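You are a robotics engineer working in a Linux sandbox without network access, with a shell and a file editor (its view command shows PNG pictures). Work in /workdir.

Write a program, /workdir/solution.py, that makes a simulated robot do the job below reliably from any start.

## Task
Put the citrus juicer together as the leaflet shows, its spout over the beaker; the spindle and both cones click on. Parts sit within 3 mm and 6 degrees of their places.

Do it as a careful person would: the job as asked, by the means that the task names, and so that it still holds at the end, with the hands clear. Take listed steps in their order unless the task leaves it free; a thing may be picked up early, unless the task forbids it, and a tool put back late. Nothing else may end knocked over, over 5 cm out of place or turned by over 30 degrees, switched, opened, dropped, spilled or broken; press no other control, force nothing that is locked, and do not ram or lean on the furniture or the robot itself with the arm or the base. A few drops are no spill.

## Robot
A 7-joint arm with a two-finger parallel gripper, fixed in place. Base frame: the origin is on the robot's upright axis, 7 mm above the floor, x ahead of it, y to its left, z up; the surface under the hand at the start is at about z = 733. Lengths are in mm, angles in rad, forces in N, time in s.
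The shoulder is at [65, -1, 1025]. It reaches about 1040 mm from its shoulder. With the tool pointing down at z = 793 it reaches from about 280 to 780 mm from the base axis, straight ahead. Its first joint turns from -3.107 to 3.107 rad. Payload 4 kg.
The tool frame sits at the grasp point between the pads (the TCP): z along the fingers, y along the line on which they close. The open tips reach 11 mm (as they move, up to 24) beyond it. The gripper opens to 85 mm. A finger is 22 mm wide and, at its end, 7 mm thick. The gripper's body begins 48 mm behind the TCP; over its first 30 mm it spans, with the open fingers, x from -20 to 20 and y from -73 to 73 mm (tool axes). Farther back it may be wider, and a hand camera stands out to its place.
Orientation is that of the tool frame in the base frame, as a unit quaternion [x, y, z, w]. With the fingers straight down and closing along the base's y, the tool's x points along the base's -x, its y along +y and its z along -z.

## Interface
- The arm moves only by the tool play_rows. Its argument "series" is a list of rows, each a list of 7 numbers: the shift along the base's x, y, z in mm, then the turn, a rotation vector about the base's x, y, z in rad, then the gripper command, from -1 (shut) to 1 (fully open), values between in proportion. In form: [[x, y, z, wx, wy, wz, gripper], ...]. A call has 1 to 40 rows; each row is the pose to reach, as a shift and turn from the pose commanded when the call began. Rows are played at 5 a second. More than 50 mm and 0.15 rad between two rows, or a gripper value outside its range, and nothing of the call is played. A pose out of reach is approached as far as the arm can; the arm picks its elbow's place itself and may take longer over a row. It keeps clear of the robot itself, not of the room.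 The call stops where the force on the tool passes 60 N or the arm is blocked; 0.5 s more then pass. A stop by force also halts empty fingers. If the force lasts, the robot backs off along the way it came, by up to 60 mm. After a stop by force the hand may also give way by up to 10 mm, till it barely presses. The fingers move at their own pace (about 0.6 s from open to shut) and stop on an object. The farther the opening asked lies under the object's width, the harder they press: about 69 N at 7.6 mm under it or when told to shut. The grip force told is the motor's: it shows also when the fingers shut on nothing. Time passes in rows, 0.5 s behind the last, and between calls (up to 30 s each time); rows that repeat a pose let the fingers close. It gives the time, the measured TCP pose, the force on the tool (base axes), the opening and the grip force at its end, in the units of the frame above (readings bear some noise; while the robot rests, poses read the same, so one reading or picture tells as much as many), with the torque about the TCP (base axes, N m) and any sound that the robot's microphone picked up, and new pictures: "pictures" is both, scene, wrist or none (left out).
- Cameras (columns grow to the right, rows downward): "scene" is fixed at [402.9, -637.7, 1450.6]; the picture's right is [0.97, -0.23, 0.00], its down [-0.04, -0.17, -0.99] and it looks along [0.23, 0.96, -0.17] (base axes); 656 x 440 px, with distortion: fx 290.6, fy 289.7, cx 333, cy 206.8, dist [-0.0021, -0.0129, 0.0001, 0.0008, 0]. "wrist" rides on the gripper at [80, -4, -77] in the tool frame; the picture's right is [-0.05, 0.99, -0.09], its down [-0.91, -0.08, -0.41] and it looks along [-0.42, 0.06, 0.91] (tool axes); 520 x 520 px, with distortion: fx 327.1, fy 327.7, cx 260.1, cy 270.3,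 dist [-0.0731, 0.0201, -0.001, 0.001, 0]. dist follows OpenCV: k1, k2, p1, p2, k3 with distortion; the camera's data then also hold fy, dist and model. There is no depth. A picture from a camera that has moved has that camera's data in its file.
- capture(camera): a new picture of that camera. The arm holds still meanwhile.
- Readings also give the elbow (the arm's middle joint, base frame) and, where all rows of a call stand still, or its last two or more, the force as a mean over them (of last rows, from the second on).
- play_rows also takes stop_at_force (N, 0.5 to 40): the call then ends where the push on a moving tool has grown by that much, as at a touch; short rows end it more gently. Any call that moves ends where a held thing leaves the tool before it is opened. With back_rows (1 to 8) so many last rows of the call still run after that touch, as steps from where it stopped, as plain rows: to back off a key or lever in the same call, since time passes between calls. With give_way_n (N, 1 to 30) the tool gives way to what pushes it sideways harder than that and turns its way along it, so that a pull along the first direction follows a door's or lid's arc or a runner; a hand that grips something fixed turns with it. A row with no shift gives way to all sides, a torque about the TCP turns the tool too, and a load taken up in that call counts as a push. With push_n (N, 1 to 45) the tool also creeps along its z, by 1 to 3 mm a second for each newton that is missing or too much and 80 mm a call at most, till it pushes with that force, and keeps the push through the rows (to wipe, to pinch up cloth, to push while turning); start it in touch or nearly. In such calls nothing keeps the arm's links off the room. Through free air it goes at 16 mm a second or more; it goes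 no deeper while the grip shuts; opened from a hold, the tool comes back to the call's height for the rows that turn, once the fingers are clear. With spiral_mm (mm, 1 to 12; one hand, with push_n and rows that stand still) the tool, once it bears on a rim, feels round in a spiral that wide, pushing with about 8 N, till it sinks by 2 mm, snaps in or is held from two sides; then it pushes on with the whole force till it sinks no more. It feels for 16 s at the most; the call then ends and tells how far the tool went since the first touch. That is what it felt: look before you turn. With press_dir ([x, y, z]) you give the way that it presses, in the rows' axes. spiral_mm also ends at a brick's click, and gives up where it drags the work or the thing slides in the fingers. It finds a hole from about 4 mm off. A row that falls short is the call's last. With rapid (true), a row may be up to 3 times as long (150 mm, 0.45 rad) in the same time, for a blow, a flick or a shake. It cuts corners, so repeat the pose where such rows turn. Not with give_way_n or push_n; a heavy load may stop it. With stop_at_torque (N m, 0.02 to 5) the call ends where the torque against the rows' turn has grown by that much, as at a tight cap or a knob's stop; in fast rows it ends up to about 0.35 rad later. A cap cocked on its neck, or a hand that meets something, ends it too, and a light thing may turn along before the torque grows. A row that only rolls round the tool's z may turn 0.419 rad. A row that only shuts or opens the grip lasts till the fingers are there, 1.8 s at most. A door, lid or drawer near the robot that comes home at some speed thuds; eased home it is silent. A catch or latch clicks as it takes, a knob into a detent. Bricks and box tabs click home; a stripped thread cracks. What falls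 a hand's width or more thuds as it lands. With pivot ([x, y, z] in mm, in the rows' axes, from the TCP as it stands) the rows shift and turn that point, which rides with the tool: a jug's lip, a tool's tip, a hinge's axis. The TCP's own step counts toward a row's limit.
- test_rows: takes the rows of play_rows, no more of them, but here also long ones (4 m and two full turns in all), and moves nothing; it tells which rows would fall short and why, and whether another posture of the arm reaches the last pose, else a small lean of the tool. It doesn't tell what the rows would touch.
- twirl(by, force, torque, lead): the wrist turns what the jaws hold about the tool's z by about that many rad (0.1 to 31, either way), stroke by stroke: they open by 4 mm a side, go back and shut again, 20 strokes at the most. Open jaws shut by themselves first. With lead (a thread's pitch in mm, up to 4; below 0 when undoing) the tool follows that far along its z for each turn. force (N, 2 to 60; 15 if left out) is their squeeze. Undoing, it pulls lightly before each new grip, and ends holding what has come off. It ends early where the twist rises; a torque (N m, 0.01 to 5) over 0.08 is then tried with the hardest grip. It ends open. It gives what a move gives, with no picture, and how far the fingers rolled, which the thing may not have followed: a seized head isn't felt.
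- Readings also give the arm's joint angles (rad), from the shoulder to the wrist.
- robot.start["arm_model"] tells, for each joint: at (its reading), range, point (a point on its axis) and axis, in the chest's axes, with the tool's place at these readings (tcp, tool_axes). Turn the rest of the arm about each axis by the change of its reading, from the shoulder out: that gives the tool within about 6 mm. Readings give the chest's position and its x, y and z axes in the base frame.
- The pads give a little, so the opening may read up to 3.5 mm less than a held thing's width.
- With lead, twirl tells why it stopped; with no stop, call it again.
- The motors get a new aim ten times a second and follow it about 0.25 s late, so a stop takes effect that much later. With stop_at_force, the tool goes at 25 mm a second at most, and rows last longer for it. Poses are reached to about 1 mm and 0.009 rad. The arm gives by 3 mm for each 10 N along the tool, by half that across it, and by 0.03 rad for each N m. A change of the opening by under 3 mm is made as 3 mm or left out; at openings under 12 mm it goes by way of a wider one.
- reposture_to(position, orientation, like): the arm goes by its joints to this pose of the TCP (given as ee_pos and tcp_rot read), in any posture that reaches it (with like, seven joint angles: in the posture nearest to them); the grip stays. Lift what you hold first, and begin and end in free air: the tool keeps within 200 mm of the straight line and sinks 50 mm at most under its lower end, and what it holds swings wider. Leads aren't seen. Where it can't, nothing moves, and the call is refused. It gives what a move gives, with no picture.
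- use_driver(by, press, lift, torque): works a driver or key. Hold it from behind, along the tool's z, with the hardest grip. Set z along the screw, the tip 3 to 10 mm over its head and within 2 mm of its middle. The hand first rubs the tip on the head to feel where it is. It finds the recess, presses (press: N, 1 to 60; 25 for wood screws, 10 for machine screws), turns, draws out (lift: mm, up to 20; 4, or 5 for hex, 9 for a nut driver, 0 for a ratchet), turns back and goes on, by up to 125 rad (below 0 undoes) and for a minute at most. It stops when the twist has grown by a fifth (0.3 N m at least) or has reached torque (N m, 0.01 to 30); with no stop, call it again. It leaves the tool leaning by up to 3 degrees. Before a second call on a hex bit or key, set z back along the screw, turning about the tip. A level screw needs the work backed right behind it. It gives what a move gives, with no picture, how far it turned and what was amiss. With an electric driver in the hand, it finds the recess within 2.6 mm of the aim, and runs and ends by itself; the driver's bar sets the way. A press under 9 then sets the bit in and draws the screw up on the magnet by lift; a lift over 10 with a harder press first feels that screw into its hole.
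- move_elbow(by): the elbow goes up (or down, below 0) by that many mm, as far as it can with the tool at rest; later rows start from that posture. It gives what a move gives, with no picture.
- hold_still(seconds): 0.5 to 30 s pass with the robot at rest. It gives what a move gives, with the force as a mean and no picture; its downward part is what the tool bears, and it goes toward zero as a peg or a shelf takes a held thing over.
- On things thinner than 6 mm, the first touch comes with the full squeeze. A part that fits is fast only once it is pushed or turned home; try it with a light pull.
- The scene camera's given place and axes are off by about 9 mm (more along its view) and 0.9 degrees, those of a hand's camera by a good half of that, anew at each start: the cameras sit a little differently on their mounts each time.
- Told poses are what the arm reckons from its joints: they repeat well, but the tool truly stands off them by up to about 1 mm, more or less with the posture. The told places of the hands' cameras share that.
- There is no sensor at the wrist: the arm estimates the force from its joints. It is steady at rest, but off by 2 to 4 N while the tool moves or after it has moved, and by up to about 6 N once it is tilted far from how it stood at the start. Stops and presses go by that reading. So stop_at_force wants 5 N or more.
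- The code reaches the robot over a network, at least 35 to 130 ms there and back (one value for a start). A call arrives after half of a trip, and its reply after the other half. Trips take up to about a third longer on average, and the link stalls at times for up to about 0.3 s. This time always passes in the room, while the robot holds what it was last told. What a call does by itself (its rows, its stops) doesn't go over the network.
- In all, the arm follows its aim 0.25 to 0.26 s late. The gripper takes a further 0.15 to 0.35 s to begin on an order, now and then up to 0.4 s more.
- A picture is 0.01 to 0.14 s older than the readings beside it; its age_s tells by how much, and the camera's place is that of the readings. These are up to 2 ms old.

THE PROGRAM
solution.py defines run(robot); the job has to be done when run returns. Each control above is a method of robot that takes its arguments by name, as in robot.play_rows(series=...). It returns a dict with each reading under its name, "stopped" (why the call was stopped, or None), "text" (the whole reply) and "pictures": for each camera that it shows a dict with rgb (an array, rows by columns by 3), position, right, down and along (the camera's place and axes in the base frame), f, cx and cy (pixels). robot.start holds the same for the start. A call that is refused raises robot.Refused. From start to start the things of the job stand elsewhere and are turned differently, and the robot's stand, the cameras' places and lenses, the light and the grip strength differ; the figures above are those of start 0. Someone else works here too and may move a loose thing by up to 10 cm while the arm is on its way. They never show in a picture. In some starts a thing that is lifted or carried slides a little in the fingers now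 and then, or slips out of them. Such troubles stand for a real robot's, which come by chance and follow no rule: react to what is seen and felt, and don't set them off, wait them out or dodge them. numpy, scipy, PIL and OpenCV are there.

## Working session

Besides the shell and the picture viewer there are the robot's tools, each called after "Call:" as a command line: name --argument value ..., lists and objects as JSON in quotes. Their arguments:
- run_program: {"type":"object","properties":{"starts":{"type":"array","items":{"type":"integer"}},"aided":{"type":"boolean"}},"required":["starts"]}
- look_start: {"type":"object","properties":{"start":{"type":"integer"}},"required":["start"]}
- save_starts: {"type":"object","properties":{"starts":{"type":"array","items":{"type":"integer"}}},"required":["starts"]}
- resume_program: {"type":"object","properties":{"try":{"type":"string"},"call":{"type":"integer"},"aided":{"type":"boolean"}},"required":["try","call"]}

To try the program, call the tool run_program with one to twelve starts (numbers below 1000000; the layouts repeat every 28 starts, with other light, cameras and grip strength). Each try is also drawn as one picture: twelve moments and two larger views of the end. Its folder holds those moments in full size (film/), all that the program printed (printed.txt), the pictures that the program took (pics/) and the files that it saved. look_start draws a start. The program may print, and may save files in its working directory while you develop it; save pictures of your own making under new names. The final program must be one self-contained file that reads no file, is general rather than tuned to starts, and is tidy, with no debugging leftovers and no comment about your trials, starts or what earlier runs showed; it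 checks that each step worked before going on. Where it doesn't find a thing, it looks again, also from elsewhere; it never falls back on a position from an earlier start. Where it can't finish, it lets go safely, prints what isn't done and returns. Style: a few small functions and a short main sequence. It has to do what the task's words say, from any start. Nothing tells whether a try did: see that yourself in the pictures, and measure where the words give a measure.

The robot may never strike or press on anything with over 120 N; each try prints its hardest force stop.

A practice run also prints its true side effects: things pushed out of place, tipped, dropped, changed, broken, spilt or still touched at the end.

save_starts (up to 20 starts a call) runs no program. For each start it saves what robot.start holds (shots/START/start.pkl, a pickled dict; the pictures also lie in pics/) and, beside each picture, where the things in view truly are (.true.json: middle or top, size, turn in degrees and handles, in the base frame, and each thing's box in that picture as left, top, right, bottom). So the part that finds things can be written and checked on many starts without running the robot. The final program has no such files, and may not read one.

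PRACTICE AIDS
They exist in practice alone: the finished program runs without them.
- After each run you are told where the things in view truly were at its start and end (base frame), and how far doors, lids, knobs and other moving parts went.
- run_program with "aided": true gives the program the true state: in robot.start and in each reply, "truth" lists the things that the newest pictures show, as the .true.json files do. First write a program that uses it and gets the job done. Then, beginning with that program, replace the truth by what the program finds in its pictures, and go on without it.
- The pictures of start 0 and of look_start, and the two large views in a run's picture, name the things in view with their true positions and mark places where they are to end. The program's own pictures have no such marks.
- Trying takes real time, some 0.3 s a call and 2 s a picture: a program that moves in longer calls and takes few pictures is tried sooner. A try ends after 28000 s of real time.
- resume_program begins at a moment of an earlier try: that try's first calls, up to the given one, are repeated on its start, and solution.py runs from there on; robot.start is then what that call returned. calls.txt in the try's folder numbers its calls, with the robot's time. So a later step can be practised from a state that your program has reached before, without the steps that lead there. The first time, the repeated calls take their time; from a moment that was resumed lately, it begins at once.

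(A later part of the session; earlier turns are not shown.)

```bash
cd /workdir; wc -l src/*; cat dev/build.sh; cat dev/ed.py; cat src/a_geometry.py src/b_shapes.py src/c_parts.py
```

```text
  103 src/a_geometry.py
   69 src/b_shapes.py
   69 src/c_parts.py
  247 src/d_vision.py
  194 src/e_arm.py
  295 src/f_scene.py
  310 src/g_job.py
 1287 total
#!/bin/bash
cd /workdir; cat src/*.py > solution.py
if [ "$1" = final ]; then sed -i '/self\.checked/d;/self\.track_score/d;s/self\.held_score, pose =/_, pose =/' solution.py; else cat dev/wrap.py $2 >> solution.py; fi
python -m py_compile solution.py; rm -rf __pycache__; wc -l solution.py
def sub(f,a,b):
    f=F(f);s=open(f).read(); assert s.count(a)==1,(f,a,s.count(a)); open(f,'w').write(s.replace(a,b))
def between(f,a,b,new):
    f=F(f);s=open(f).read(); i=s.index(a); j=s.index(b,i) if b else len(s); open(f,'w').write(s[:i]+new+s[j:])
def F(f):
    import glob
    return glob.glob(f'/workdir/src/{f}_*.py')[0] if len(f)==1 else f
"""Puts the citrus juicer together in the order of its leaflet.

Every part is modelled as solids of revolution and is found by matching their edges and colour
in the hand camera's pictures. Lengths are in mm, angles in rad, poses are 4x4 matrices.
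"""
from contextlib import suppress
from copy import copy
from dataclasses import dataclass
from functools import cached_property

import cv2
import numpy as np
from scipy.optimize import least_squares
from scipy.spatial.transform import Rotation

X, Y, UP = np.eye(3)


class Trouble(Exception):
    """A step did not work."""


# ---------------------------------------------------------------- geometry

def pose_of(shift=(0, 0, 0), turn=(0, 0, 0)):
    pose = np.eye(4)
    pose[:3, :3] = cv2.Rodrigues(np.array(turn, float))[0]
    pose[:3, 3] = shift
    return pose


def turned(pose, turn, about=None):
    about = pose[:3, 3] if about is None else about
    return pose_of(about, turn) @ pose_of(-about) @ pose


def shifted(pose, shifts):
    return [pose_of(shift) @ pose for shift in shifts]


def raised_to(pose, height):
    return pose_of(UP * max(height - pose[2, 3], 0)) @ pose


def apply(pose, points):
    return points @ pose[:3, :3].T + pose[:3, 3]


def turn_between(start, end):
    return Rotation.from_matrix(end[:3, :3] @ start[:3, :3].T).as_rotvec()


def swing(start, end):
    """The shortest turn that takes one unit vector to another."""
    normal = np.cross(start, end)
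    sine = np.linalg.norm(normal)
    return normal / max(sine, 1e-9) * np.arctan2(sine, start @ end)


def tilt_of(pose):
    return np.linalg.norm(swing(pose[:3, 2], UP))


def is_lying(pose):
    return tilt_of(pose) > 1


def level(heading):
    return np.array([np.cos(heading), np.sin(heading), np.zeros_like(heading)]).T


def heading_of(vector):
    return np.arctan2(vector[1], vector[0])


def wrap(angle):
    return (angle + np.pi) % (2 * np.pi) - np.pi


def all_round(count):
    return np.arange(count) * 2 * np.pi / count


def apart(one, other):
    return np.linalg.norm(one[:2, 3] - other[:2, 3])


def grid(half, step, rises=(0,)):
    """Shifts that fill a level square at each of the rises."""
    ticks = np.arange(-(half // step), half // step + 1) * step
    return np.array([(x, y, z) for z in rises for x in ticks for y in ticks], float)


def tilts(most, step):
    """Turns that tilt an upright thing every way, about a step apart."""
    return [tilt * axis for tilt in np.arange(0, most + step / 2, step)
            for axis in level(all_round(int(2 * np.pi * np.sin(tilt) / step) + 1))]


def ramp(value, low, high):
    return np.clip((value - low) / (high - low), 0, 1)


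# ---------------------------------------------------------------- the parts

class Solid:
    """A solid of revolution, given by its anticlockwise outline of (radius, height) corners."""

    def __init__(self, colour, *corners, shift=(0, 0, 0), turn=(0, 0, 0)):
        self.colour, self.pose, self.radius = colour, pose_of(shift, turn), max(corners)[0]
        self.inverse = np.linalg.inv(self.pose)
        corners = np.array(corners, float)
        sides = np.roll(corners, -1, 0) - corners
        lengths = np.linalg.norm(sides, axis=1)
        slopes = sides / lengths[:, None]
        self.rings = np.array([(*corner, angle, *before, *after)
                               for corner, before, after in zip(corners, np.roll(slopes, 1, 0), slopes)
                               for angle in all_round(int(10 * corner[0] ** 0.5))])
        counts = np.ceil(2 * lengths / self.radius ** 0.5)
        self.wall = np.array([(*(corner + side * (step + 0.5) / count), *slope)
                              for corner, side, slope, count in zip(corners, sides, slopes, counts)
                              for step in np.arange(count)])
        section = cv2.fillPoly(np.zeros((260, 160), np.uint8), [np.int32(corners * 2 + (0.5, 4.5))], 1)
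        self.section = cv2.erode(section, np.ones((3, 3))) > 0
        z, r = np.random.default_rng(0).choice(np.argwhere(self.section) / 2 - (2, 0), 30).T
        self.core = self.points(r, z, 2.4 * np.arange(30))
        self.hull = self.points(*np.repeat(corners, 16, 0).T, np.tile(all_round(16), len(corners)))

    def points(self, r, z, angle):
        return apply(self.pose, level(angle) * r[:, None] + UP * z[:, None])

    def contains(self, points):
        points = apply(self.inverse, points)
        rows = np.clip(points[..., 2] * 2 + 4.5, 0, 259).astype(int)
        columns = np.clip(np.hypot(points[..., 0], points[..., 1]) * 2 + 0.5, 0, 159).astype(int)
        return self.section[rows, columns]

    def edges(self, eye):
        """Short strokes along the creases, and along the silhouette as seen from eye."""
        eye = apply(self.inverse, eye)
        r, z, angle = self.rings.T[:3]
        sight = np.c_[z - eye[2], level(angle) @ eye - r]
        before, after = self.rings[:, 3:5], self.rings[:, 5:]
        edge = ((before * after).sum(1) < 0.7) | ((before * sight).sum(1) * (after * sight).sum(1) < 0)
        r, z, angle = self.rings[edge, :3].T
        strokes = [(self.points(r, z, angle), self.points(r, z, angle + 0.01))]
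        r, z, dr, dz = self.wall.T
        cosine = (dz * r - dr * (z - eye[2])) / (dz * np.hypot(*eye[:2]) + 1e-9)
        r, z, dr, dz, cosine = np.c_[self.wall, cosine][(abs(cosine) < 1) & (r > 0)].T
        for angle in (heading_of(eye) + np.arccos(cosine), heading_of(eye) - np.arccos(cosine)):
            strokes.append((self.points(r, z, angle), self.points(r + dr, z + dz, angle)))
        return np.concatenate(strokes, 1)


class Shape:
    """Solids and straight edges that are fixed to each other; those behind the screens don't show."""

    def __init__(self, *solids, lines=(), screens=()):
        self.solids, self.screens = solids, solids + screens
        beads = [np.linspace(*line, int(5 + np.linalg.norm(np.subtract(*line)) / 4)) for line in lines]
        self.strokes = [(line[:-1], line[1:]) for line in beads]
        self.hull = np.vstack([solid.hull for solid in solids])
        self.radius, self.height = solids[0].radius, self.hull[:, 2].max()

    def edges(self, eye):
        strokes = np.concatenate([solid.edges(eye) for solid in self.solids] + self.strokes, 1)
        rays = eye - strokes[0]
        rays /= np.linalg.norm(rays, axis=1)[:, None]
        steps = strokes[0][:, None] + rays[:, None] * np.linspace(1, 12, 56)[:, None] ** 2
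        return strokes[:, ~np.any([solid.contains(steps).any(1) for solid in self.screens], axis=0)]


@dataclass(eq=False)
class Part:
    """A part at the nominal size. Its frame is in the middle of its foot."""
    name: str
    shape: Shape
    seat: tuple = (0, 0, 0)     # where it belongs, in the frame of the base
    guide: "Part" = None        # the part that it is lined up with
    sink: float = 0             # how deep it goes in
    short: float = 2.2          # how far over its seat it may be let go
    width: float = 0            # between the fingers
    grip: float = 0             # height of the fingertips
    offset: float = 0           # of the grip from the axis
    squeeze: float = 85         # how far under the width the fingers are asked to go
    least_lean: float = -0.3    # of the fingers
    clicks: bool = False
    pointer: Shape = None       # what stands out from the round shape along x
    seated: Shape = None        # what shows of it in the juicer, if not all

    @property
    def shapes(self):
        return [self.shape, self.pointer] if self.pointer else [self.shape]


HOUSING = Solid("blue", (0, -0.9), (59.2, -0.9), (60.2, 81.4), (55.9, 97.4), (55.9, 105.5), (51.7, 105.5),
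                (51.7, 97.4), (11, 97.4), (11, 115.5), (7, 115.5), (7, 97.4), (0, 97.4))
TRAY = Solid("black", (0, 0), (37, 0), (37, 6), (34.5, 6), (34.5, 11.5), (31.5, 11.5), (31.5, 6), (0, 6), shift=98 * X)
TRAY_SIDES = [((14, 58 * y, 6), (106, 36 * y, 6)) for y in (1, -1)]
NOTCH_SIDES = [((51.7, 7.1 * y, 105.5), (55.7, 7.7 * y, 105.5)) for y in (1, -1)]
PAN = Solid("metal", (0, 0), (29.8, 0), (30, 16), (26.8, 16), (26.8, 3.5), (0, 3.5))
CUP = Solid("green", (0, 0.5), (24, 0.5), (27, 66), (24.5, 66), (22, 3), (0, 3))
SEAL = Solid("orange", (11.8, 0.8), (18, 0.8), (18, 9.8), (11.8, 9.8))
BLOCK = Solid("wood", (14, 20), (22, 20), (22, 24), (14, 24))
BASIN = Solid("pale", (12, 10), (46, 10), (46, 0), (50, 0), (50, 10), (64, 10), (64, 58), (61, 58), (61, 14),
              (14.7, 14), (14.7, 42), (11.7, 42))
SPOUT = Solid("pale", (0, 0), (5.5, 0), (5.5, 27), (4, 31), (0, 33), shift=(61.5, 0, 20), turn=1.72 * Y)
SIEVE = Solid("pale", (15.6, 0), (59.5, 0), (60, 23), (66, 23), (66, 26), (57.3, 26), (56.7, 3), (15.6, 3))
HUB = Solid("black", (7, 0), (13, 0), (13, 14), (7, 14))
BLADES = [Solid("black", (0, 12), (3, 12), (3, 50), (0, 50), shift=7 * UP, turn=x * np.pi / 2 * Y) for x in (1, -1)]
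SMALL_DOME = Solid("green", (0, 0), (20.8, 0), (20.8, 9.5), (17.7, 19.5), (12, 30.5), (6.4, 38), (2, 42), (0, 42))
LARGE_DOME = Solid("orange", (0, 0), (28.8, 0), (28.8, 12.6), (23, 30), (17, 41), (8, 51.6), (2.5, 56), (0, 56))
BELL = Solid("pale", (0, 8), (64, 8), (64, 10), (56, 10), (52.5, 46.5), (40.5, 60), (0, 68.5))
KNOB = Solid("metal", (0, 69), (11.7, 69), (11.7, 84.8), (0, 84.8))


def stem(above):
    return Solid("black", (0, above), (6, above), (6, 81), (0, 81))


BASE = Part("juicer base", Shape(HOUSING), pointer=Shape(TRAY, lines=TRAY_SIDES + NOTCH_SIDES, screens=(HOUSING,)))
DISH = Part("drip dish", Shape(PAN), (98, 0, 6.5), BASE, sink=5, width=60, grip=7)
BEAKER = Part("juice beaker", Shape(CUP), (98, 0, 10.5), DISH, sink=12, width=54, grip=42, squeeze=6)
RING = Part("seal ring", Shape(SEAL), (0, 0, 98), BASE, sink=18, short=15.3, width=8, grip=4, offset=14.2,
            least_lean=0.6)
SPINDLE = Part("drive spindle", Shape(stem(0)), (0, 0, 98), BASE, sink=18, short=5, width=12, grip=52, clicks=True,
               seated=Shape(stem(56)))
BOWL = Part("juice bowl", Shape(BASIN), (0, 0, 98), BASE, sink=8, width=29.5, grip=20,
            pointer=Shape(SPOUT, screens=(BASIN,)))
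STRAINER = Part("pulp strainer", Shape(SIEVE), (0, 0, 133), BOWL, sink=23, short=15, width=10, grip=8, offset=61.3)
PADDLE = Part("pulp paddle", Shape(HUB), (0, 0, 140), SPINDLE, sink=40, width=26, grip=2,
              pointer=Shape(*BLADES, screens=(HUB,)))
LIME_CONE = Part("lime cone", Shape(SMALL_DOME), (0, 0, 155), SPINDLE, sink=25, short=5, width=42, grip=2, clicks=True)
ORANGE_CONE = Part("orange cone", Shape(LARGE_DOME), (0, 0, 155), LIME_CONE, sink=20, short=5, width=58, grip=2,
                   clicks=True)
COVER = Part("dust cover", Shape(BELL, KNOB), (0, 0, 153), STRAINER, sink=6, short=4, width=24, grip=71,
             seated=Shape(KNOB))
LEAFLET_ORDER = [DISH, BEAKER, RING, SPINDLE, BOWL, STRAINER, PADDLE, LIME_CONE, ORANGE_CONE, COVER]
SPINDLE_IN_BLOCK = Shape(stem(24), screens=(BLOCK,))
```

```bash
cd /workdir; cat src/d_vision.py src/e_arm.py
```

```text
# ---------------------------------------------------------------- seeing

LEVEL_SLACK = (5, 5, 0, 0, 0, 0)
FULL_SLACK = (3, 3, 3, 0.1, 0.1, 0.1)


@dataclass
class Calibration:
    """What has to be measured before parts can be told by their size."""
    mount: np.ndarray       # true pose of the hand camera in the frame of its told pose
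    scale: float = 1.0      # size of the parts against the nominal size
    table: float = 740.0    # height of the table top
    cast: tuple = (0, 0, 0)  # logarithm of the colour in which grey shows


def told_pose(picture):
    pose = np.eye(4)
    pose[:3] = np.transpose([picture[key] for key in ("right", "down", "along", "position")])
    return pose


class View:
    """One picture of the hand camera, less what the given convex bodies cover."""

    def __init__(self, picture, calibration, bodies):
        self.lens, self.calibration, self.told = picture, calibration, told_pose(picture)
        self.image = cv2.GaussianBlur(picture["rgb"].astype(np.float32), (0, 0), 0.7)
        self.free = np.pad(np.ones(np.subtract(self.image.shape[:2], 8), np.uint8), 4)
        for body in bodies:
            self.hide(body)
        slope = (cv2.Sobel(self.image, -1, 1, 0) + 1j * cv2.Sobel(self.image, -1, 0, 1)) / 8
        power, doubled = (abs(slope) ** 2).sum(2), (slope ** 2).sum(2)
        self.grain = max(np.sqrt(np.median(power)), 0.7)
        real, imaginary, power = (cv2.GaussianBlur(layer, (0, 0), 0.8) for layer in (doubled.real, doubled.imag, power))
        self.edge_field = (real + 1j * imaginary) / (power + (2.5 * self.grain) ** 2)

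    @cached_property
    def colours(self):
        red, green, blue = (np.log(self.image + 8) - self.calibration.cast).transpose(2, 0, 1)
        light = np.log(self.image.max(2) + 8)
        light -= np.median(light[self.free > 0])
        shares = {"blue": ramp(np.minimum(blue, green + 0.1) - red, 0.04, 0.2),
                  "green": ramp(green - blue, 0.15, 0.4) * ramp(green - red, -0.1, 0.05),
                  "orange": ramp(red - blue, 0.35, 0.7) * ramp(red - green, 0.05, 0.25),
                  "wood": ramp(red - blue, 0.1, 0.28) * ramp(light, 0, 0.3),
                  "metal": ramp(abs(red - blue), 0.4, 0.2),
                  "pale": ramp(abs(red - blue), 0.4, 0.2) * ramp(light, -0.8, -0.1),
                  "black": ramp(light, -0.1, -0.5)}
        return {name: np.uint8(share * 255) for name, share in shares.items()}

    def blurred(self):
        """The same view with wider edges, for a rough search."""
        view, field = copy(self), self.edge_field
        real, imaginary, size = (cv2.GaussianBlur(layer, (0, 0), 3) for layer in (field.real, field.imag, abs(field)))
        view.edge_field = (real + 1j * imaginary) / (size + 0.15)
        return view

    def camera(self):
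        return self.told @ self.calibration.mount

    def project(self, points):
        camera, lens = self.camera(), self.lens
        local = (points - camera[:3, 3]) @ camera[:3, :3]
        depth = np.maximum(local[..., 2], 1)
        x, y = local[..., 0] / depth, local[..., 1] / depth
        k1, k2, p1, p2, _ = lens["dist"]
        r2 = np.minimum(x * x + y * y, 2.5)
        radial = 1 + k1 * r2 + k2 * r2 * r2 + 2 * np.clip(p1 * y + p2 * x, -0.01, 0.01)
        return np.stack([lens["f"] * (x * radial + p2 * r2) + lens["cx"],
                         lens["fy"] * (y * radial + p1 * r2) + lens["cy"]], -1)

    def pixels(self, pose, points, shifts=0):
        """Where points of a shape at that pose show in the picture."""
        return self.project(apply(pose, points * self.calibration.scale) + shifts)

    def index(self, pixels):
        height, width = self.free.shape
        return (np.clip(pixels[..., 1] + 0.5, 0, height - 1).astype(int),
                np.clip(pixels[..., 0] + 0.5, 0, width - 1).astype(int))

    def share_of(self, shape, pose):
        return self.free[self.index(self.pixels(pose, shape.hull))].mean()

    def hide(self, body):
        outline = cv2.convexHull(np.int32(self.project(body)))
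        cv2.fillConvexPoly(self.free, outline, 0)
        cv2.polylines(self.free, [outline], True, 0, 7)

    def outline(self, shapes, pose):
        """The edge points of shapes that are in sight: in their frame, as pixels, and their normals."""
        eye = apply(np.linalg.inv(pose), self.camera()[:3, 3]) / self.calibration.scale
        strokes = np.concatenate([shape.edges(eye) for shape in shapes], 1)
        pixels, ends = self.pixels(pose, strokes)
        normals = (ends - pixels)[:, ::-1] * (1, -1)
        return strokes[0], pixels, normals / (np.linalg.norm(normals, axis=1)[:, None] + 1e-9)

    def agreement(self, shape, pose, shifts):
        """For the edges and for each solid's colour, at each shift of the pose: the points that match and that show."""
        points, _, normals = self.outline([shape], pose)
        some = slice(0, None, len(points) // 70 + 1)
        where = self.index(self.pixels(pose, points[some], shifts[:, None]))
        votes = [((self.edge_field[where] * (normals[some] @ (1, -1j)) ** 2).real, self.free[where])]
        for solid in shape.screens:
            where = self.index(self.pixels(pose, solid.core, shifts[:, None]))
            votes.append((self.colours[solid.colour][where] / 255, self.free[where] * 4))
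        return [((match * shown).sum(1), shown.sum(1)) for match, shown in votes]

    def pairs(self, shapes, pose, reach):
        """Outline points, each with the picture's edge about within reach pixels, a normal and a weight."""
        points, pixels, normals = self.outline(shapes, pose)
        offsets = np.arange(-2 * reach - 1, 2 * reach + 1.1, 0.5)
        lines = np.float32(pixels[:, None] + offsets[:, None] * normals[:, None])
        colours = cv2.remap(self.image, lines, None, cv2.INTER_CUBIC)
        slope = np.linalg.norm(colours[:, 2:] - colours[:, :-2], axis=2)
        before, here, after = slope[:, :-2], slope[:, 1:-1], slope[:, 2:]
        peaks = (here >= before) & (here > after) & (here > 2.5 * self.grain)
        merit = peaks * np.sqrt(here) * np.exp(-0.5 * (offsets[2:-2] / reach) ** 2)
        best = np.arange(len(points)), merit.argmax(1)
        bend = np.minimum(before[best] - 2 * here[best] + after[best], -1e-6)
        found = pixels + normals * (offsets[2:-2][best[1]] + (before[best] - after[best]) / bend / 4)[:, None]
        weights = here[best] / np.hypot(here[best], 6 * self.grain)
        keep = peaks.any(1) & (self.free[self.index(pixels)] > 0)
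        return points[keep], found[keep], normals[keep], weights[keep]

    def misfit(self, pose, pairs):
        """Distances in pixels between outline points and their edges, with outliers toned down."""
        points, found, normals, weights = pairs
        gaps = ((self.pixels(pose, points) - found) * normals).sum(1)
        return weights * np.sign(gaps) * np.sqrt(np.log1p((gaps / 0.5) ** 2))


def best_first(entries):
    return sorted(entries, key=lambda entry: -entry[0])


def likeness(shape, views, pose, shifts):
    """A score of up to 1 for each shift of the pose."""
    results = [view.agreement(shape, pose, shifts) for view in views
               if view.free[view.index(view.pixels(pose, shape.hull[::23], shifts[::47, None]))].any()]
    if not results:
        return np.zeros(len(shifts))
    edges, *colours = (matched / (shown + 15) for matched, shown in np.sum(results, axis=0))
    return edges * np.prod(colours, axis=0) ** (1 / len(colours))


def search(shape, views, poses, shifts):
    """Each pose at its best shift, with its score; the best comes first."""
    found, batches = [], np.array_split(shifts, len(shifts) // 3000 + 1)
    for pose in poses:
        scores = np.concatenate([likeness(shape, views, pose, batch) for batch in batches])
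        found.append((scores.max(), pose_of(shifts[scores.argmax()]) @ pose))
    return best_first(found)


def refine(shapes, views, pose, slack, frame=None):
    """Fits a pose to the edges; slack is about how far it may shift along and turn about frame's axes."""
    frame = pose_of(pose[:3, 3]) if frame is None else frame
    start, steps = np.linalg.inv(frame) @ pose, np.zeros(6)

    def moved(steps):
        return frame @ pose_of(*(steps * slack).reshape(2, 3)) @ start

    def misfit(steps):
        return np.concatenate([4 * steps] + [view.misfit(moved(steps), pair) for view, pair in zip(views, pairs)])

    for reach in (3, 2, 1.5, 1):
        pairs = [view.pairs(shapes, moved(steps), reach) for view in views]
        steps = least_squares(misfit, steps, max_nfev=15).x
    return moved(steps)


def closeness(shapes, views, pose):
    """The share of the outline that lies right on an edge."""
    near, shown = 0, 15
    for view in views:
        points, found, _, weights = view.pairs(shapes, pose, 1)
        near += weights @ np.exp(-((view.pixels(pose, points) - found) ** 2).sum(1))
        shown += view.free[view.index(view.outline(shapes, pose)[1])].sum()
    return near / shown


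def best_heading(pointer, views, pose):
    """Turns a pose about its own axis till its pointer matches."""
    poses = [pose @ pose_of(turn=UP * angle) for angle in all_round(240)]
    return search(pointer, views, poses, grid(0, 1))[0][1]


def best_fits(shapes, views, poses, slack, frame=None):
    poses = [refine(shapes, views, pose, slack, frame) for pose in poses]
    return best_first([(closeness(shapes, views, pose), pose) for pose in poses])


def match(shapes, views, poses, shifts, slack=LEVEL_SLACK):
    """The closest fit of a round shape and its pointer, if any, near one of the poses, and its score."""
    rough = [pose for score, pose in search(shapes[0], views, poses, shifts)[:8] if score > 0.08]
    if not rough:
        return 0.0, poses[0]
    fits = best_fits(shapes[:1], views, rough, slack)
    fits[0] = best_fits(shapes[:1], views, shifted(fits[0][1], grid(2.5, 2.5)), slack)[0]
    for pointer in shapes[1:]:
        fits = best_fits(shapes, views, [best_heading(pointer, views, pose) for _, pose in fits[:4]], (*slack[:5], 0.1))
    score, pose = fits[0]
    return score * ramp(likeness(shapes[-1], views, pose, grid(0, 1))[0], 0, 0.12), pose


def colour_cast(views):
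    tones = np.log(np.vstack([view.image[::8, ::8].reshape(-1, 3) for view in views]) + 8)
    tones -= tones.mean(1, keepdims=True)
    return np.median(tones[np.ptp(tones, axis=1) < 0.3], axis=0)


def calibrate(views, base):
    """Fits the camera's mount, the table's height and the parts' size to views of the base, and matches it."""
    calibration, pairs = views[0].calibration, []
    for view in views:
        sight = view.camera()[:3, 3] - apply(base, 100 * UP)
        shifts = np.vstack([grid(24, 1.5) + sight * share for share in np.linspace(-0.16, 0.16, 17)])
        alone = search(BASE.shape, [view], [base], shifts)[0][1]
        alone = refine([BASE.shape], [view], alone, (10, 10, 20, 0.02, 0.02, 0))
        pairs.append(view.pairs([BASE.shape], alone, 1.5))

    def adopt(values):
        calibration.mount = pose_of(3 * values[:3], 0.006 * values[3:6])
        calibration.table, calibration.scale = values[8:10]
        return pose_of(values[6:9], UP * values[10])

    def misfit(values):
        pose = adopt(values)
        return np.concatenate([values[:6]] + [view.misfit(pose, pair) for view, pair in zip(views, pairs)])

    def settle(values, shapes):
        for reach in (2, 1.5, 1):
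            pairs[:] = [view.pairs(shapes, adopt(values), reach) for view in views]
            values = least_squares(misfit, values, x_scale="jac", max_nfev=30).x
        return values

    values = least_squares(misfit, np.r_[np.zeros(6), base[:3, 3], 1, 0], x_scale="jac", max_nfev=60).x
    fits = []
    for growth in (-0.08, -0.05, -0.02, 0):     # the rim's inner and outer edges are easily confused
        fitted = settle(values + np.r_[np.zeros(8), -105 * growth, growth, 0], [BASE.shape])
        fitted[10] = heading_of(best_heading(BASE.pointer, views, adopt(fitted))[:, 0])
        fitted = settle(fitted, BASE.shapes)
        fits.append((closeness(BASE.shapes, views, adopt(fitted)), fitted))
    score, values = best_first(fits)[0]
    return score, adopt(values)


# ---------------------------------------------------------------- the arm

SHOULDER = np.array([62.0, 0, 1025])
MAST = np.array([-59.0, 165, 0])    # an upright pole on the robot's stand
MAST_GAP = 120          # from its axis to that of the hand
LEAST_SPAN = 270        # from the shoulder to the wrist
FULL_SPAN = 722
FULL_BEND = 1.95        # of the wrist
FULL_BEARING = 1.76     # of the wrist, where the arm nears the mast
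FULL_TWIST = 2.75       # of the last joint


def fingertip(opening):
    """How far the fingers reach beyond the TCP."""
    return np.sqrt(57 ** 2 - (opening / 2 - 5) ** 2) - 32.5


def hand_bodies(opening):
    """The fingers, their links, the gripper's body and the cameras, as point sets in the tool frame."""
    half, tip = opening / 2, fingertip(opening)
    finger = [((-11, half, tip), (11, half + 7, tip - 12)), ((-11, half, tip - 12), (11, half + 14, tip - 40)),
              ((-19, half, tip - 40), (19, half + 30, tip - 60)), ((-20, 0, -48), (20, 45 + half / 2, -90))]
    boxes = [np.multiply(box, (1, side, 1)) for box in finger for side in (1, -1)]
    boxes += [((-38, -38, -70), (38, 38, -160)), ((62, -16, -80), (96, 16, -115)),
              ((-67, -21, -85), (-35, 21, -125)), ((30, -46, -135), (68, 46, -165))]
    return [np.stack(np.meshgrid(*np.linspace(*box, 3).T), -1).reshape(-1, 3) for box in boxes]


def bearing(position):
    return heading_of(position - SHOULDER)


def distance_out(position):
    return np.linalg.norm((position - SHOULDER)[..., :2], axis=-1)


def point_at(distance, toward, height):
    return SHOULDER * (1, 1, 0) + distance * level(toward) + height * UP


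def wrist(tool):
    return apply(tool, -310 * UP)


def wrist_span(tool):
    return np.linalg.norm(wrist(tool) - SHOULDER)


def wrist_bend(tool):
    """How far the tool is bent down from the line of the forearm, with the elbow up."""
    reach = wrist(tool) - SHOULDER
    span, outward = np.linalg.norm(reach), level(heading_of(reach))
    forearm = np.arcsin(reach[2] / span) - np.arccos(np.clip((span ** 2 + 314 ** 2 - 421 ** 2) / (628 * span), -1, 1))
    return wrap(forearm - np.arctan2(tool[2, 2], tool[:3, 2] @ outward))


def from_mast(tool):
    """The shortest way from the mast to the hand's axis."""
    ways = (np.linspace(tool[:3, 3], wrist(tool), 30) - MAST) * (1, 1, 0)
    return ways[np.linalg.norm(ways, axis=1).argmin()]


def pointing_down(position, heading, lean=0.0):
    """A tool pose with the camera's side toward heading, and the fingers leaning that way."""
    return pose_of(position, UP * heading) @ pose_of(turn=-lean * Y) @ pose_of(turn=np.pi * X)


def within_reach(tool, about=None):
    """Leans the tool outward, inward or aside as far as the arm needs, and keeps it off the mast."""
    toward = bearing(tool[:3, 3])
    for _ in range(60):
        span = wrist_span(tool)
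        outward = np.sign(span - np.clip(span, LEAST_SPAN, FULL_SPAN)) or wrist_bend(tool) > FULL_BEND
        aside = bearing(wrist(tool)) > FULL_BEARING
        if not (outward or aside):
            break
        tool = turned(tool, 0.02 * (outward * level(toward - np.pi / 2) + aside * level(toward)), about)
    away = from_mast(tool)
    return pose_of(away * max(MAST_GAP / np.linalg.norm(away) - 1, 0)) @ tool


def to_polar(tool, twist=0.0):
    """Distance, bearing, height, twist of the last joint (the one near that given) and lean of a tool pose."""
    lean, toward = swing(-UP, tool[:3, 2]), bearing(tool[:3, 3])
    twist += wrap(heading_of(turned(tool, -lean)[:, 0]) - toward - twist)
    return np.array([distance_out(tool[:3, 3]), toward, tool[2, 3], twist, *lean])


def from_polar(distance, toward, height, twist, *lean):
    return turned(pointing_down(point_at(distance, toward, height), toward + twist), lean)


def rows_between(start, end):
    return max(np.linalg.norm((end - start)[:3, 3]) / 45, np.linalg.norm(turn_between(start, end)) / 0.145)


def eased_path(start, end):
    """Poses between two polar poses. The way bows toward the shoulder, since the leaflet stands at the back."""
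    bow = np.sign(start[0] - end[0]) * np.array([1, -1, 0, -0.5, 0, 0, 0])

    def path(shares):
        bowed = [share + bow * share * (1 - share) for share in shares]
        return [within_reach(from_polar(*(start + share * (end - start)))) for share in bowed]

    rough = path(np.linspace(0, 1, 6))
    count = int(1.8 * sum(map(rows_between, rough, rough[1:]))) + 1
    return path(0.5 - 0.5 * np.cos(np.linspace(0, np.pi, count + 1)[1:]))


def in_short_steps(start, path):
    for end in path:
        for share in np.linspace(0, 1, int(rows_between(start, end)) + 2)[1:]:
            yield pose_of(share * (end - start)[:3, 3]) @ turned(start, share * turn_between(start, end))
        start = end


class Arm:
    def __init__(self, robot):
        self.robot, self.reply, self.opening, self.clicked = robot, robot.start, 85, False
        self.camera = np.linalg.inv(self.tool) @ told_pose(robot.start["pictures"]["wrist"])

    @property
    def tool(self):
        return pose_of(self.reply["ee_pos"], Rotation.from_quat(self.reply["tcp_rot"]).as_rotvec())

    @property
    def width(self):
        return self.reply["gripper_width"]

    def play(self, path, **options):
        """Goes through the poses; tells whether a touch ended it."""
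        start, path = self.tool, list(in_short_steps(self.tool, path))
        for first in range(0, len(path), 40):
            piece = path[first:first + 40]
            rows = [np.r_[(pose - start)[:3, 3], turn_between(start, pose), self.opening / 42.5 - 1].tolist()
                    for pose in piece]
            try:
                self.reply, start = self.robot.play_rows(series=rows, **options), piece[-1]
            except self.robot.Refused as refusal:
                raise Trouble(refusal) from refusal
            self.clicked |= any(line.startswith("heard") and ("snap" in line or "click" in line)
                                for line in self.reply["text"].splitlines())
            if "as much as was asked" in self.reply["text"]:
                return True
            if self.reply["stopped"] or "out of reach" in self.reply["text"]:
                raise Trouble(self.reply["stopped"] or "a pose is out of reach")
        return False

    def go(self, *poses, **options):
        """Moves through free air by way of the poses and comes to rest."""
        stops = [to_polar(self.tool, self.reply["joint angles"][6])] + [to_polar(pose) for pose in poses]
        path = [pose for start, end in zip(stops, stops[1:]) for pose in eased_path(start, end)]
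        self.play(path + path[-1:] * 2, **options)

    def go_gently(self, tool):
        """Moves among the parts, where the hand should touch nothing."""
        self.go(tool, stop_at_force=12)
        if np.linalg.norm((tool - self.tool)[:3, 3]) > 5:
            raise Trouble("the hand met something on its way")

    def feel_down(self, depth, force=8, step=2.0):
        """Goes straight down till a touch; gives the depth that is left."""
        start = self.tool
        depths = np.linspace(0, depth, int(abs(depth) / step) + 2)[1:]
        self.play([pose_of(-UP * down) @ start for down in depths], stop_at_force=force)
        return depth - (start - self.tool)[2, 3]

    def stand_up(self):
        """Takes the posture that all moves are planned from: elbow up, wrist untwisted, high over the table."""
        for toward in (float(np.clip(bearing(self.tool[:3, 3]), -1.5, 1.5)), 0.0):
            tool = from_polar(500, toward, SHOULDER[2] + 125, 0, 0, 0, 0)
            with suppress(self.robot.Refused):
                self.reply = self.robot.reposture_to(position=tool[:3, 3].tolist(),
                                                     orientation=Rotation.from_matrix(tool[:3, :3]).as_quat().tolist(),
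                                                     like=[toward, 0.5, 0, 0.9, 0, 1.75, 0])
                return

    def straighten(self):
        """Brings the elbow back up where it has drifted far aside, or toward the mast."""
        turn, _, drift = self.reply["joint angles"][:3]
        if abs(drift) > 0.5 or turn > 1.4 and drift > 0.1:
            with suppress(self.robot.Refused):
                self.reply = self.robot.move_elbow(by=300)

    def viewpoint(self, target, twist, lean, distance=0.0):
        """The tool pose from which the camera has the target before it at that distance."""
        sight = apply(self.camera, distance * np.array([0, -0.2, 1]))
        return within_reach(pointing_down(target, bearing(target) + twist, lean) @ pose_of(-sight), target)

    def set_fingers(self, opening):
        self.opening = float(np.clip(opening, 0, 85))
        self.play([self.tool] * 4)
```

```bash
cd /workdir; cat src/f_scene.py
```

```text
# ---------------------------------------------------------------- keeping track of the parts

FOUND = 0.4         # least score of a match
STILL_THERE = 0.3   # the same for a part that is known to be about there
STANCES = [(2.5, 0.1, 200), (1.3, 0.45, 280), (0, -0.1, 220),       # twist, lean and distance of the camera
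           (0, 0.7, 240), (-1.3, 0, 200), (-2.5, 0.3, 280)]         # for the close views of the base


class Scene:
    """Where the parts are: loose, in the hand or fitted."""

    def __init__(self, arm):
        self.arm, self.calibration = arm, Calibration(np.eye(4))
        self.poses, self.fitted = {}, [BASE]
        self.homes = {}     # where each part last lay on the table
        self.held, self.in_hand = None, None

    @property
    def scale(self):
        return self.calibration.scale

    @property
    def table(self):
        return self.calibration.table

    @property
    def loose(self):
        return [part for part in LEAFLET_ORDER if part not in self.fitted and part is not self.held]

    @property
    def anchor(self):
        """The uppermost wide part of the juicer."""
        return [part for part in self.fitted if part.shape.radius > 50][-1]

    def body(self, part, pose=None):
        hull = np.vstack([shape.hull for shape in part.shapes])
        return apply(self.poses[part] if pose is None else pose, hull * self.scale)

    def middle(self, part):
        """Of what shows of the part in the juicer."""
        return apply(self.poses[part], (part.seated or part.shape).hull.mean(0) * self.scale)

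    def on_table(self, part, pose, spot):
        """The pose shifted so that the part rests on the table, with its middle over the spot."""
        body = apply(pose, part.shape.hull * self.scale)
        return pose_of((*(spot - body.mean(0))[:2], self.table - body[:, 2].min())) @ pose

    def top_of(self, parts):
        return max((self.body(part)[:, 2].max() for part in parts), default=self.table + 200)

    def seat(self, part):
        seat = self.poses[BASE] @ pose_of(np.multiply(part.seat, self.scale), UP * np.pi / 2 * (part is PADDLE))
        if part.guide is not BASE:
            seat[:2, 3] = self.poses[part.guide][:2, 3]
        return seat

    def footprints(self, parts, among=None):
        """Upright cylinders round the parts, as rows of x, y, radius and top; a fence of thin ones round a place."""
        rows = []
        for part in parts:
            for solid in sum((shape.solids for shape in part.shapes), ()):
                points = apply(self.poses[part], solid.hull * self.scale)
                middle, radius = cv2.minEnclosingCircle(np.float32(points[:, :2]))
                if among is not None and np.linalg.norm(among[:2] - middle) < radius:
                    rows.extend(np.insert(points, 2, 4, axis=1))
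                else:
                    rows.append((*middle, radius, points[:, 2].max()))
        return np.array(rows)

    def obstacles(self, part, among=None):
        """The footprints of the mast, the spindle's block and all the other parts."""
        rows = [(*MAST[:2], 40, np.inf)]
        if SPINDLE in self.homes and part is not SPINDLE:
            rows.append((*self.homes[SPINDLE][:2, 3], 32 * self.scale, self.table + 28 * self.scale))
        return np.vstack([rows, self.footprints([other for other in self.poses if other is not part], among)])

    def way_over(self, tool):
        """Up and across, to above a tool pose and above all the parts."""
        points = np.vstack(hand_bodies(0) + ([self.body(self.held, self.in_hand)] if self.held else [40 * UP]))
        hang = max(pose[2, 3] - apply(pose, points)[:, 2].min() for pose in (tool, self.arm.tool))
        start, end = (raised_to(pose, self.top_of(self.poses) + hang + 25) for pose in (self.arm.tool, tool))
        return raised_to(start, end[2, 3]), raised_to(end, start[2, 3]), end

    def look(self, *way):
        self.arm.go(*way, pictures="wrist")
        fingers = [apply(self.arm.tool, body) for body in hand_bodies(self.arm.width)[:8]]
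        view = View(self.arm.reply["pictures"]["wrist"], self.calibration, fingers)
        if self.held:
            self.see_held(view)
        return view

    def look_down(self, eye):
        self.arm.opening = 85
        view = self.look(*self.way_over(self.arm.viewpoint(eye, 0, 0.35)))
        self.arm.straighten()
        return view

    def look_round(self, position, height):
        """From above and from three sides, since a spout may hide and a flat top may glare."""
        sides = level(bearing(position) + np.array([1, 3, 5]) * np.pi / 3)
        return [self.look_down(position + height * (UP + 0.22 * side)) for side in sides]

    def sweep(self, bearings, distance):
        if abs(bearings[-1] - bearing(self.arm.tool[:3, 3])) < abs(bearings[0] - bearing(self.arm.tool[:3, 3])):
            bearings = bearings[::-1]
        return [self.look_down(point_at(distance, toward, self.table + 470)) for toward in bearings]

    def tiles(self, middle, radius):
        return [pose_of((middle + shift) * (1, 1, 0) + UP * self.table) for shift in grid(radius, 80)
                if np.linalg.norm(shift) <= radius + 40 and 190 < distance_out(middle + shift) < 980]

    def find_base(self, views):
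        """Finds the base in the views, adds close ones and calibrates on them."""
        shifts = grid(40, 3, (-24, 0, 24))
        score, base = best_first([search(BASE.shape, [view], self.tiles(view.told[:3, 3], 320), shifts)[0]
                                  for view in views])[0]
        if score < 0.2:
            return score, base
        base[2, 3] = self.table
        views += [self.look(self.arm.viewpoint(apply(base, 100 * UP), *stance)) for stance in STANCES]
        return calibrate([view for view in views if view.share_of(BASE.shape, base) > 0.8], base)

    def survey(self):
        """Finds the base and the other parts round it."""
        for distance in (640, 540, 720):
            self.calibration = Calibration(np.eye(4))
            views = self.sweep(np.linspace(-1.6, 1.6, 8), distance)
            self.calibration.cast = colour_cast(views)
            score, base = self.find_base(views)
            if score > FOUND:
                self.poses[BASE] = base
                return self.identify(views, {part: self.tiles(base[:3, 3], 560) for part in self.loose})
        raise Trouble("the juicer base is nowhere to be seen")

    def best_match(self, part, views, tiles, from_afar):
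        if part is SPINDLE:
            return match([SPINDLE_IN_BLOCK], views, [tile @ pose_of(4 * UP) for tile in tiles], grid(40, 2))
        return match([part.shape] if part is BOWL and from_afar else part.shapes, views, tiles, grid(40, 2))

    def match_fallen(self, part, views, place):
        """The best fit of a part that lies any way up round a place, on the table or on other parts."""
        shape = part.shape
        middle, step = shape.hull.mean(0) * self.scale, min(12 / np.hypot(shape.radius, shape.height / 2), 0.3)
        poses = [self.on_table(part, pose_of(turn=tilt), place)
                 for tilt in tilts(2.2 if shape.height > 1.5 * shape.radius else 0.9, step)]
        shifts = np.vstack([grid(210, 5), grid(90, 5, np.arange(10, self.top_of(self.fitted) - self.table, 10))])
        rough = search(shape, [view.blurred() for view in views], poses, shifts)[:20]
        poses = [turned(pose, pose[:3, :3] @ tilt, apply(pose, middle))
                 for _, pose in rough for tilt in tilts(0.6 * step, 0.3 * step)]
        score, pose = match(part.shapes, views, poses, grid(6, 2, range(-6, 7, 2)), FULL_SLACK)
        return score - 0.2 * (part is SPINDLE), pose    # many a dark edge looks like a plain rod

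    def identify(self, views, places, from_afar=True):
        """Looks for each part at its places on the table; gives the scores of those that it found."""
        matches = [(*self.best_match(part, views, tiles, from_afar), part) for part, tiles in places.items()]
        scores = {}
        for score, pose, part in best_first(matches):
            taken = self.footprints([*self.fitted, *scores])
            if score > FOUND and all(np.linalg.norm(taken[:, :2] - pose[:2, 3], axis=1) > taken[:, 2]):
                self.poses[part] = self.homes[part] = pose
                scores[part] = score
        return scores

    def find_nearby(self, part):
        """Looks for a part and its neighbours round the place where it was last."""
        place, disturbed = self.poses[part][:3, 3], self.poses[part] is not self.homes.get(part)
        views = self.look_round(place * (1, 1, 0) + UP * self.table, 330)
        shown = [other for other in self.loose if other in self.poses and
                 (other is part or max(view.share_of(other.shape, self.poses[other]) for view in views) > 0.8)]
        places = {other: self.tiles(self.poses[other][:3, 3], 160) for other in shown}
        scores = self.identify(views, places, from_afar=False)
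        if disturbed or part not in scores:
            score, pose = self.match_fallen(part, views, place)
            self.checked = [scores.get(part, 0), score, pose, pose]
            if score > max(FOUND, 1.15 * scores.get(part, 0)):
                self.poses[part], scores[part] = pose, score
        return part in scores

    def find_on_juicer(self, part):
        """Looks for a part in its seat, or caught above it."""
        seat, shapes = self.seat(part), [part.seated] if part.seated else part.shapes
        views = self.look_round(seat[:3, 3], 230)
        score, pose = match(shapes, views, [seat], grid(0, 1), (2, 2, 3, 0.02, 0.02, 0))
        step = 0.22 if part is RING else 0.1
        tilted = [turned(seat, tilt) for tilt in tilts(3 * step, step)]
        other_score, other_pose = match(shapes, views, tilted, grid(9, 1.5, range(3, part.sink + 12, 3)), FULL_SLACK)
        self.checked = [score, other_score]
        if part is COVER:
            self.touch_up(ORANGE_CONE, views)
        if 0.9 * other_score > score:
            score, pose = other_score, other_pose
        if score > FOUND:
            self.poses[part] = pose
        self.checked += [pose, seat]
        return score > FOUND

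    def is_seated(self, part):
        pose, seat = self.poses[part], self.seat(part)
        rise = abs(pose - seat)[2, 3] + tilt_of(pose) * (part.seated or part.shape).radius
        skew = abs(pose[:, 0] @ seat[:, 1]) * (part is PADDLE)
        return apart(pose, seat) < 4 and rise < 3 + 4 * part.clicks and skew < 0.08

    def check_seated(self, part):
        if not (self.find_on_juicer(part) and self.is_seated(part)):
            raise Trouble(f"the {part.name} is not in its seat")

    def accept(self, part):
        """From now on the part belongs to the juicer."""
        seat = self.seat(part)
        seat[:2, 3] = self.middle(part)[:2]
        self.poses[part] = seat
        self.fitted.append(part)

    def locate(self, part):
        """Looks for a loose part where it was last, and all over the table if it has gone."""
        if part in self.poses and apart(self.poses[part], self.seat(part)) < 20 and self.find_on_juicer(part):
            return
        if part in self.poses and self.find_nearby(part) or self.find_on_juicer(part):
            return
        base = self.poses[BASE][:3, 3]
        for distance in (640, 480):
            views = self.sweep(np.clip(bearing(base) + np.linspace(-0.8, 0.8, 5), -1.7, 1.7), distance)
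            if part not in self.identify(views, {other: self.tiles(base, 640) for other in self.loose}):
                score, pose = best_first([self.match_fallen(part, [view], view.told[:3, 3]) for view in views])[0]
                if score < FOUND:
                    continue
                self.poses[part] = pose
            if self.find_nearby(part):
                return
        raise Trouble(f"the {part.name} is nowhere to be seen")

    def locate_juicer(self):
        """Looks whether the juicer has been moved; a part that is caught on top of it may hide it."""
        anchor, last = self.anchor, self.poses[self.anchor]
        views = self.look_round(apply(last, UP * anchor.shape.height), 270)
        score, pose = match(anchor.shapes, views, shifted(last, grid(80, 80)), grid(40, 2))
        if score > STILL_THERE:
            self.move_juicer(pose @ np.linalg.inv(last))

    def track(self, part, shape, view):
        """The level shift of a part from where it was last seen, if it is still about there."""
        last = self.poses[part]
        score, pose = best_first([match([shape], [view], shifted(last, grid(half, 1.5)), grid(0, 1))
                                  for half in (1.5, 7.5)])[0]
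        self.track_score = score
        if score < STILL_THERE:
            raise Trouble(f"the {part.name} is not where it was")
        return pose @ np.linalg.inv(last)

    def track_juicer(self, view, guide):
        landmark = guide if guide is DISH else self.anchor
        self.move_juicer(self.track(landmark, landmark.shape, view))
        if guide is not landmark:
            self.touch_up(guide, [view])

    def touch_up(self, part, views):
        self.poses[part] = refine([part.seated or part.shape], views, self.poses[part], (1, 1, 0, 0, 0, 0))

    def move_juicer(self, motion):
        for part in self.fitted:
            self.poses[part] = motion @ self.poses[part]

    def gap(self):
        """How high the held part is over its seat."""
        return (self.arm.tool @ self.in_hand - self.seat(self.held))[2, 3]

    def fingers_fit(self, part):
        return abs(part.width * self.scale - 1 - self.arm.width) < 3.5

    def release(self):
        self.poses[self.held], self.held = self.arm.tool @ self.in_hand, None

    def see_held(self, view):
        """Measures how the held part sits in the fingers, and leaves it out of the view."""
        if not self.fingers_fit(self.held):
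            raise Trouble(f"the {self.held.name} is not in the fingers")
        part, tool = self.held, self.arm.tool
        pads = tool @ pose_of(UP * (fingertip(self.arm.width) - 11))
        pads = turned(pads, swing(pads[:3, 2], -UP))
        pose = tool @ self.in_hand
        slack = (1, 1, 2, 0.03, 0.03, 0.05 * (part is PADDLE))
        if part is RING:
            poses, slack = shifted(pose, grid(3, 1.5)), (1, 1, 0, 0, 0, 0)
        else:
            droops = np.linspace(-0.35, 0.35, 29) if part is STRAINER else [0]
            poses = [turned(pose, pads[:3, 0] * droop, pads[:3, 3]) for droop in droops]
            slides = UP * np.arange(-12, 4, 0.5)[:, None]
            poses = [pose] + [slid for _, slid in search(part.shape, [view], poses, slides)[:6]]
        if part is PADDLE:
            poses += [pose @ pose_of(turn=UP * spin) for spin in np.linspace(-0.2, 0.2, 8)]
        self.held_score, pose = best_fits(part.shapes, [view], poses, slack, pads)[0]
        self.in_hand = np.linalg.inv(tool) @ pose
        view.hide(apply(pose, part.shape.hull * self.scale))
```

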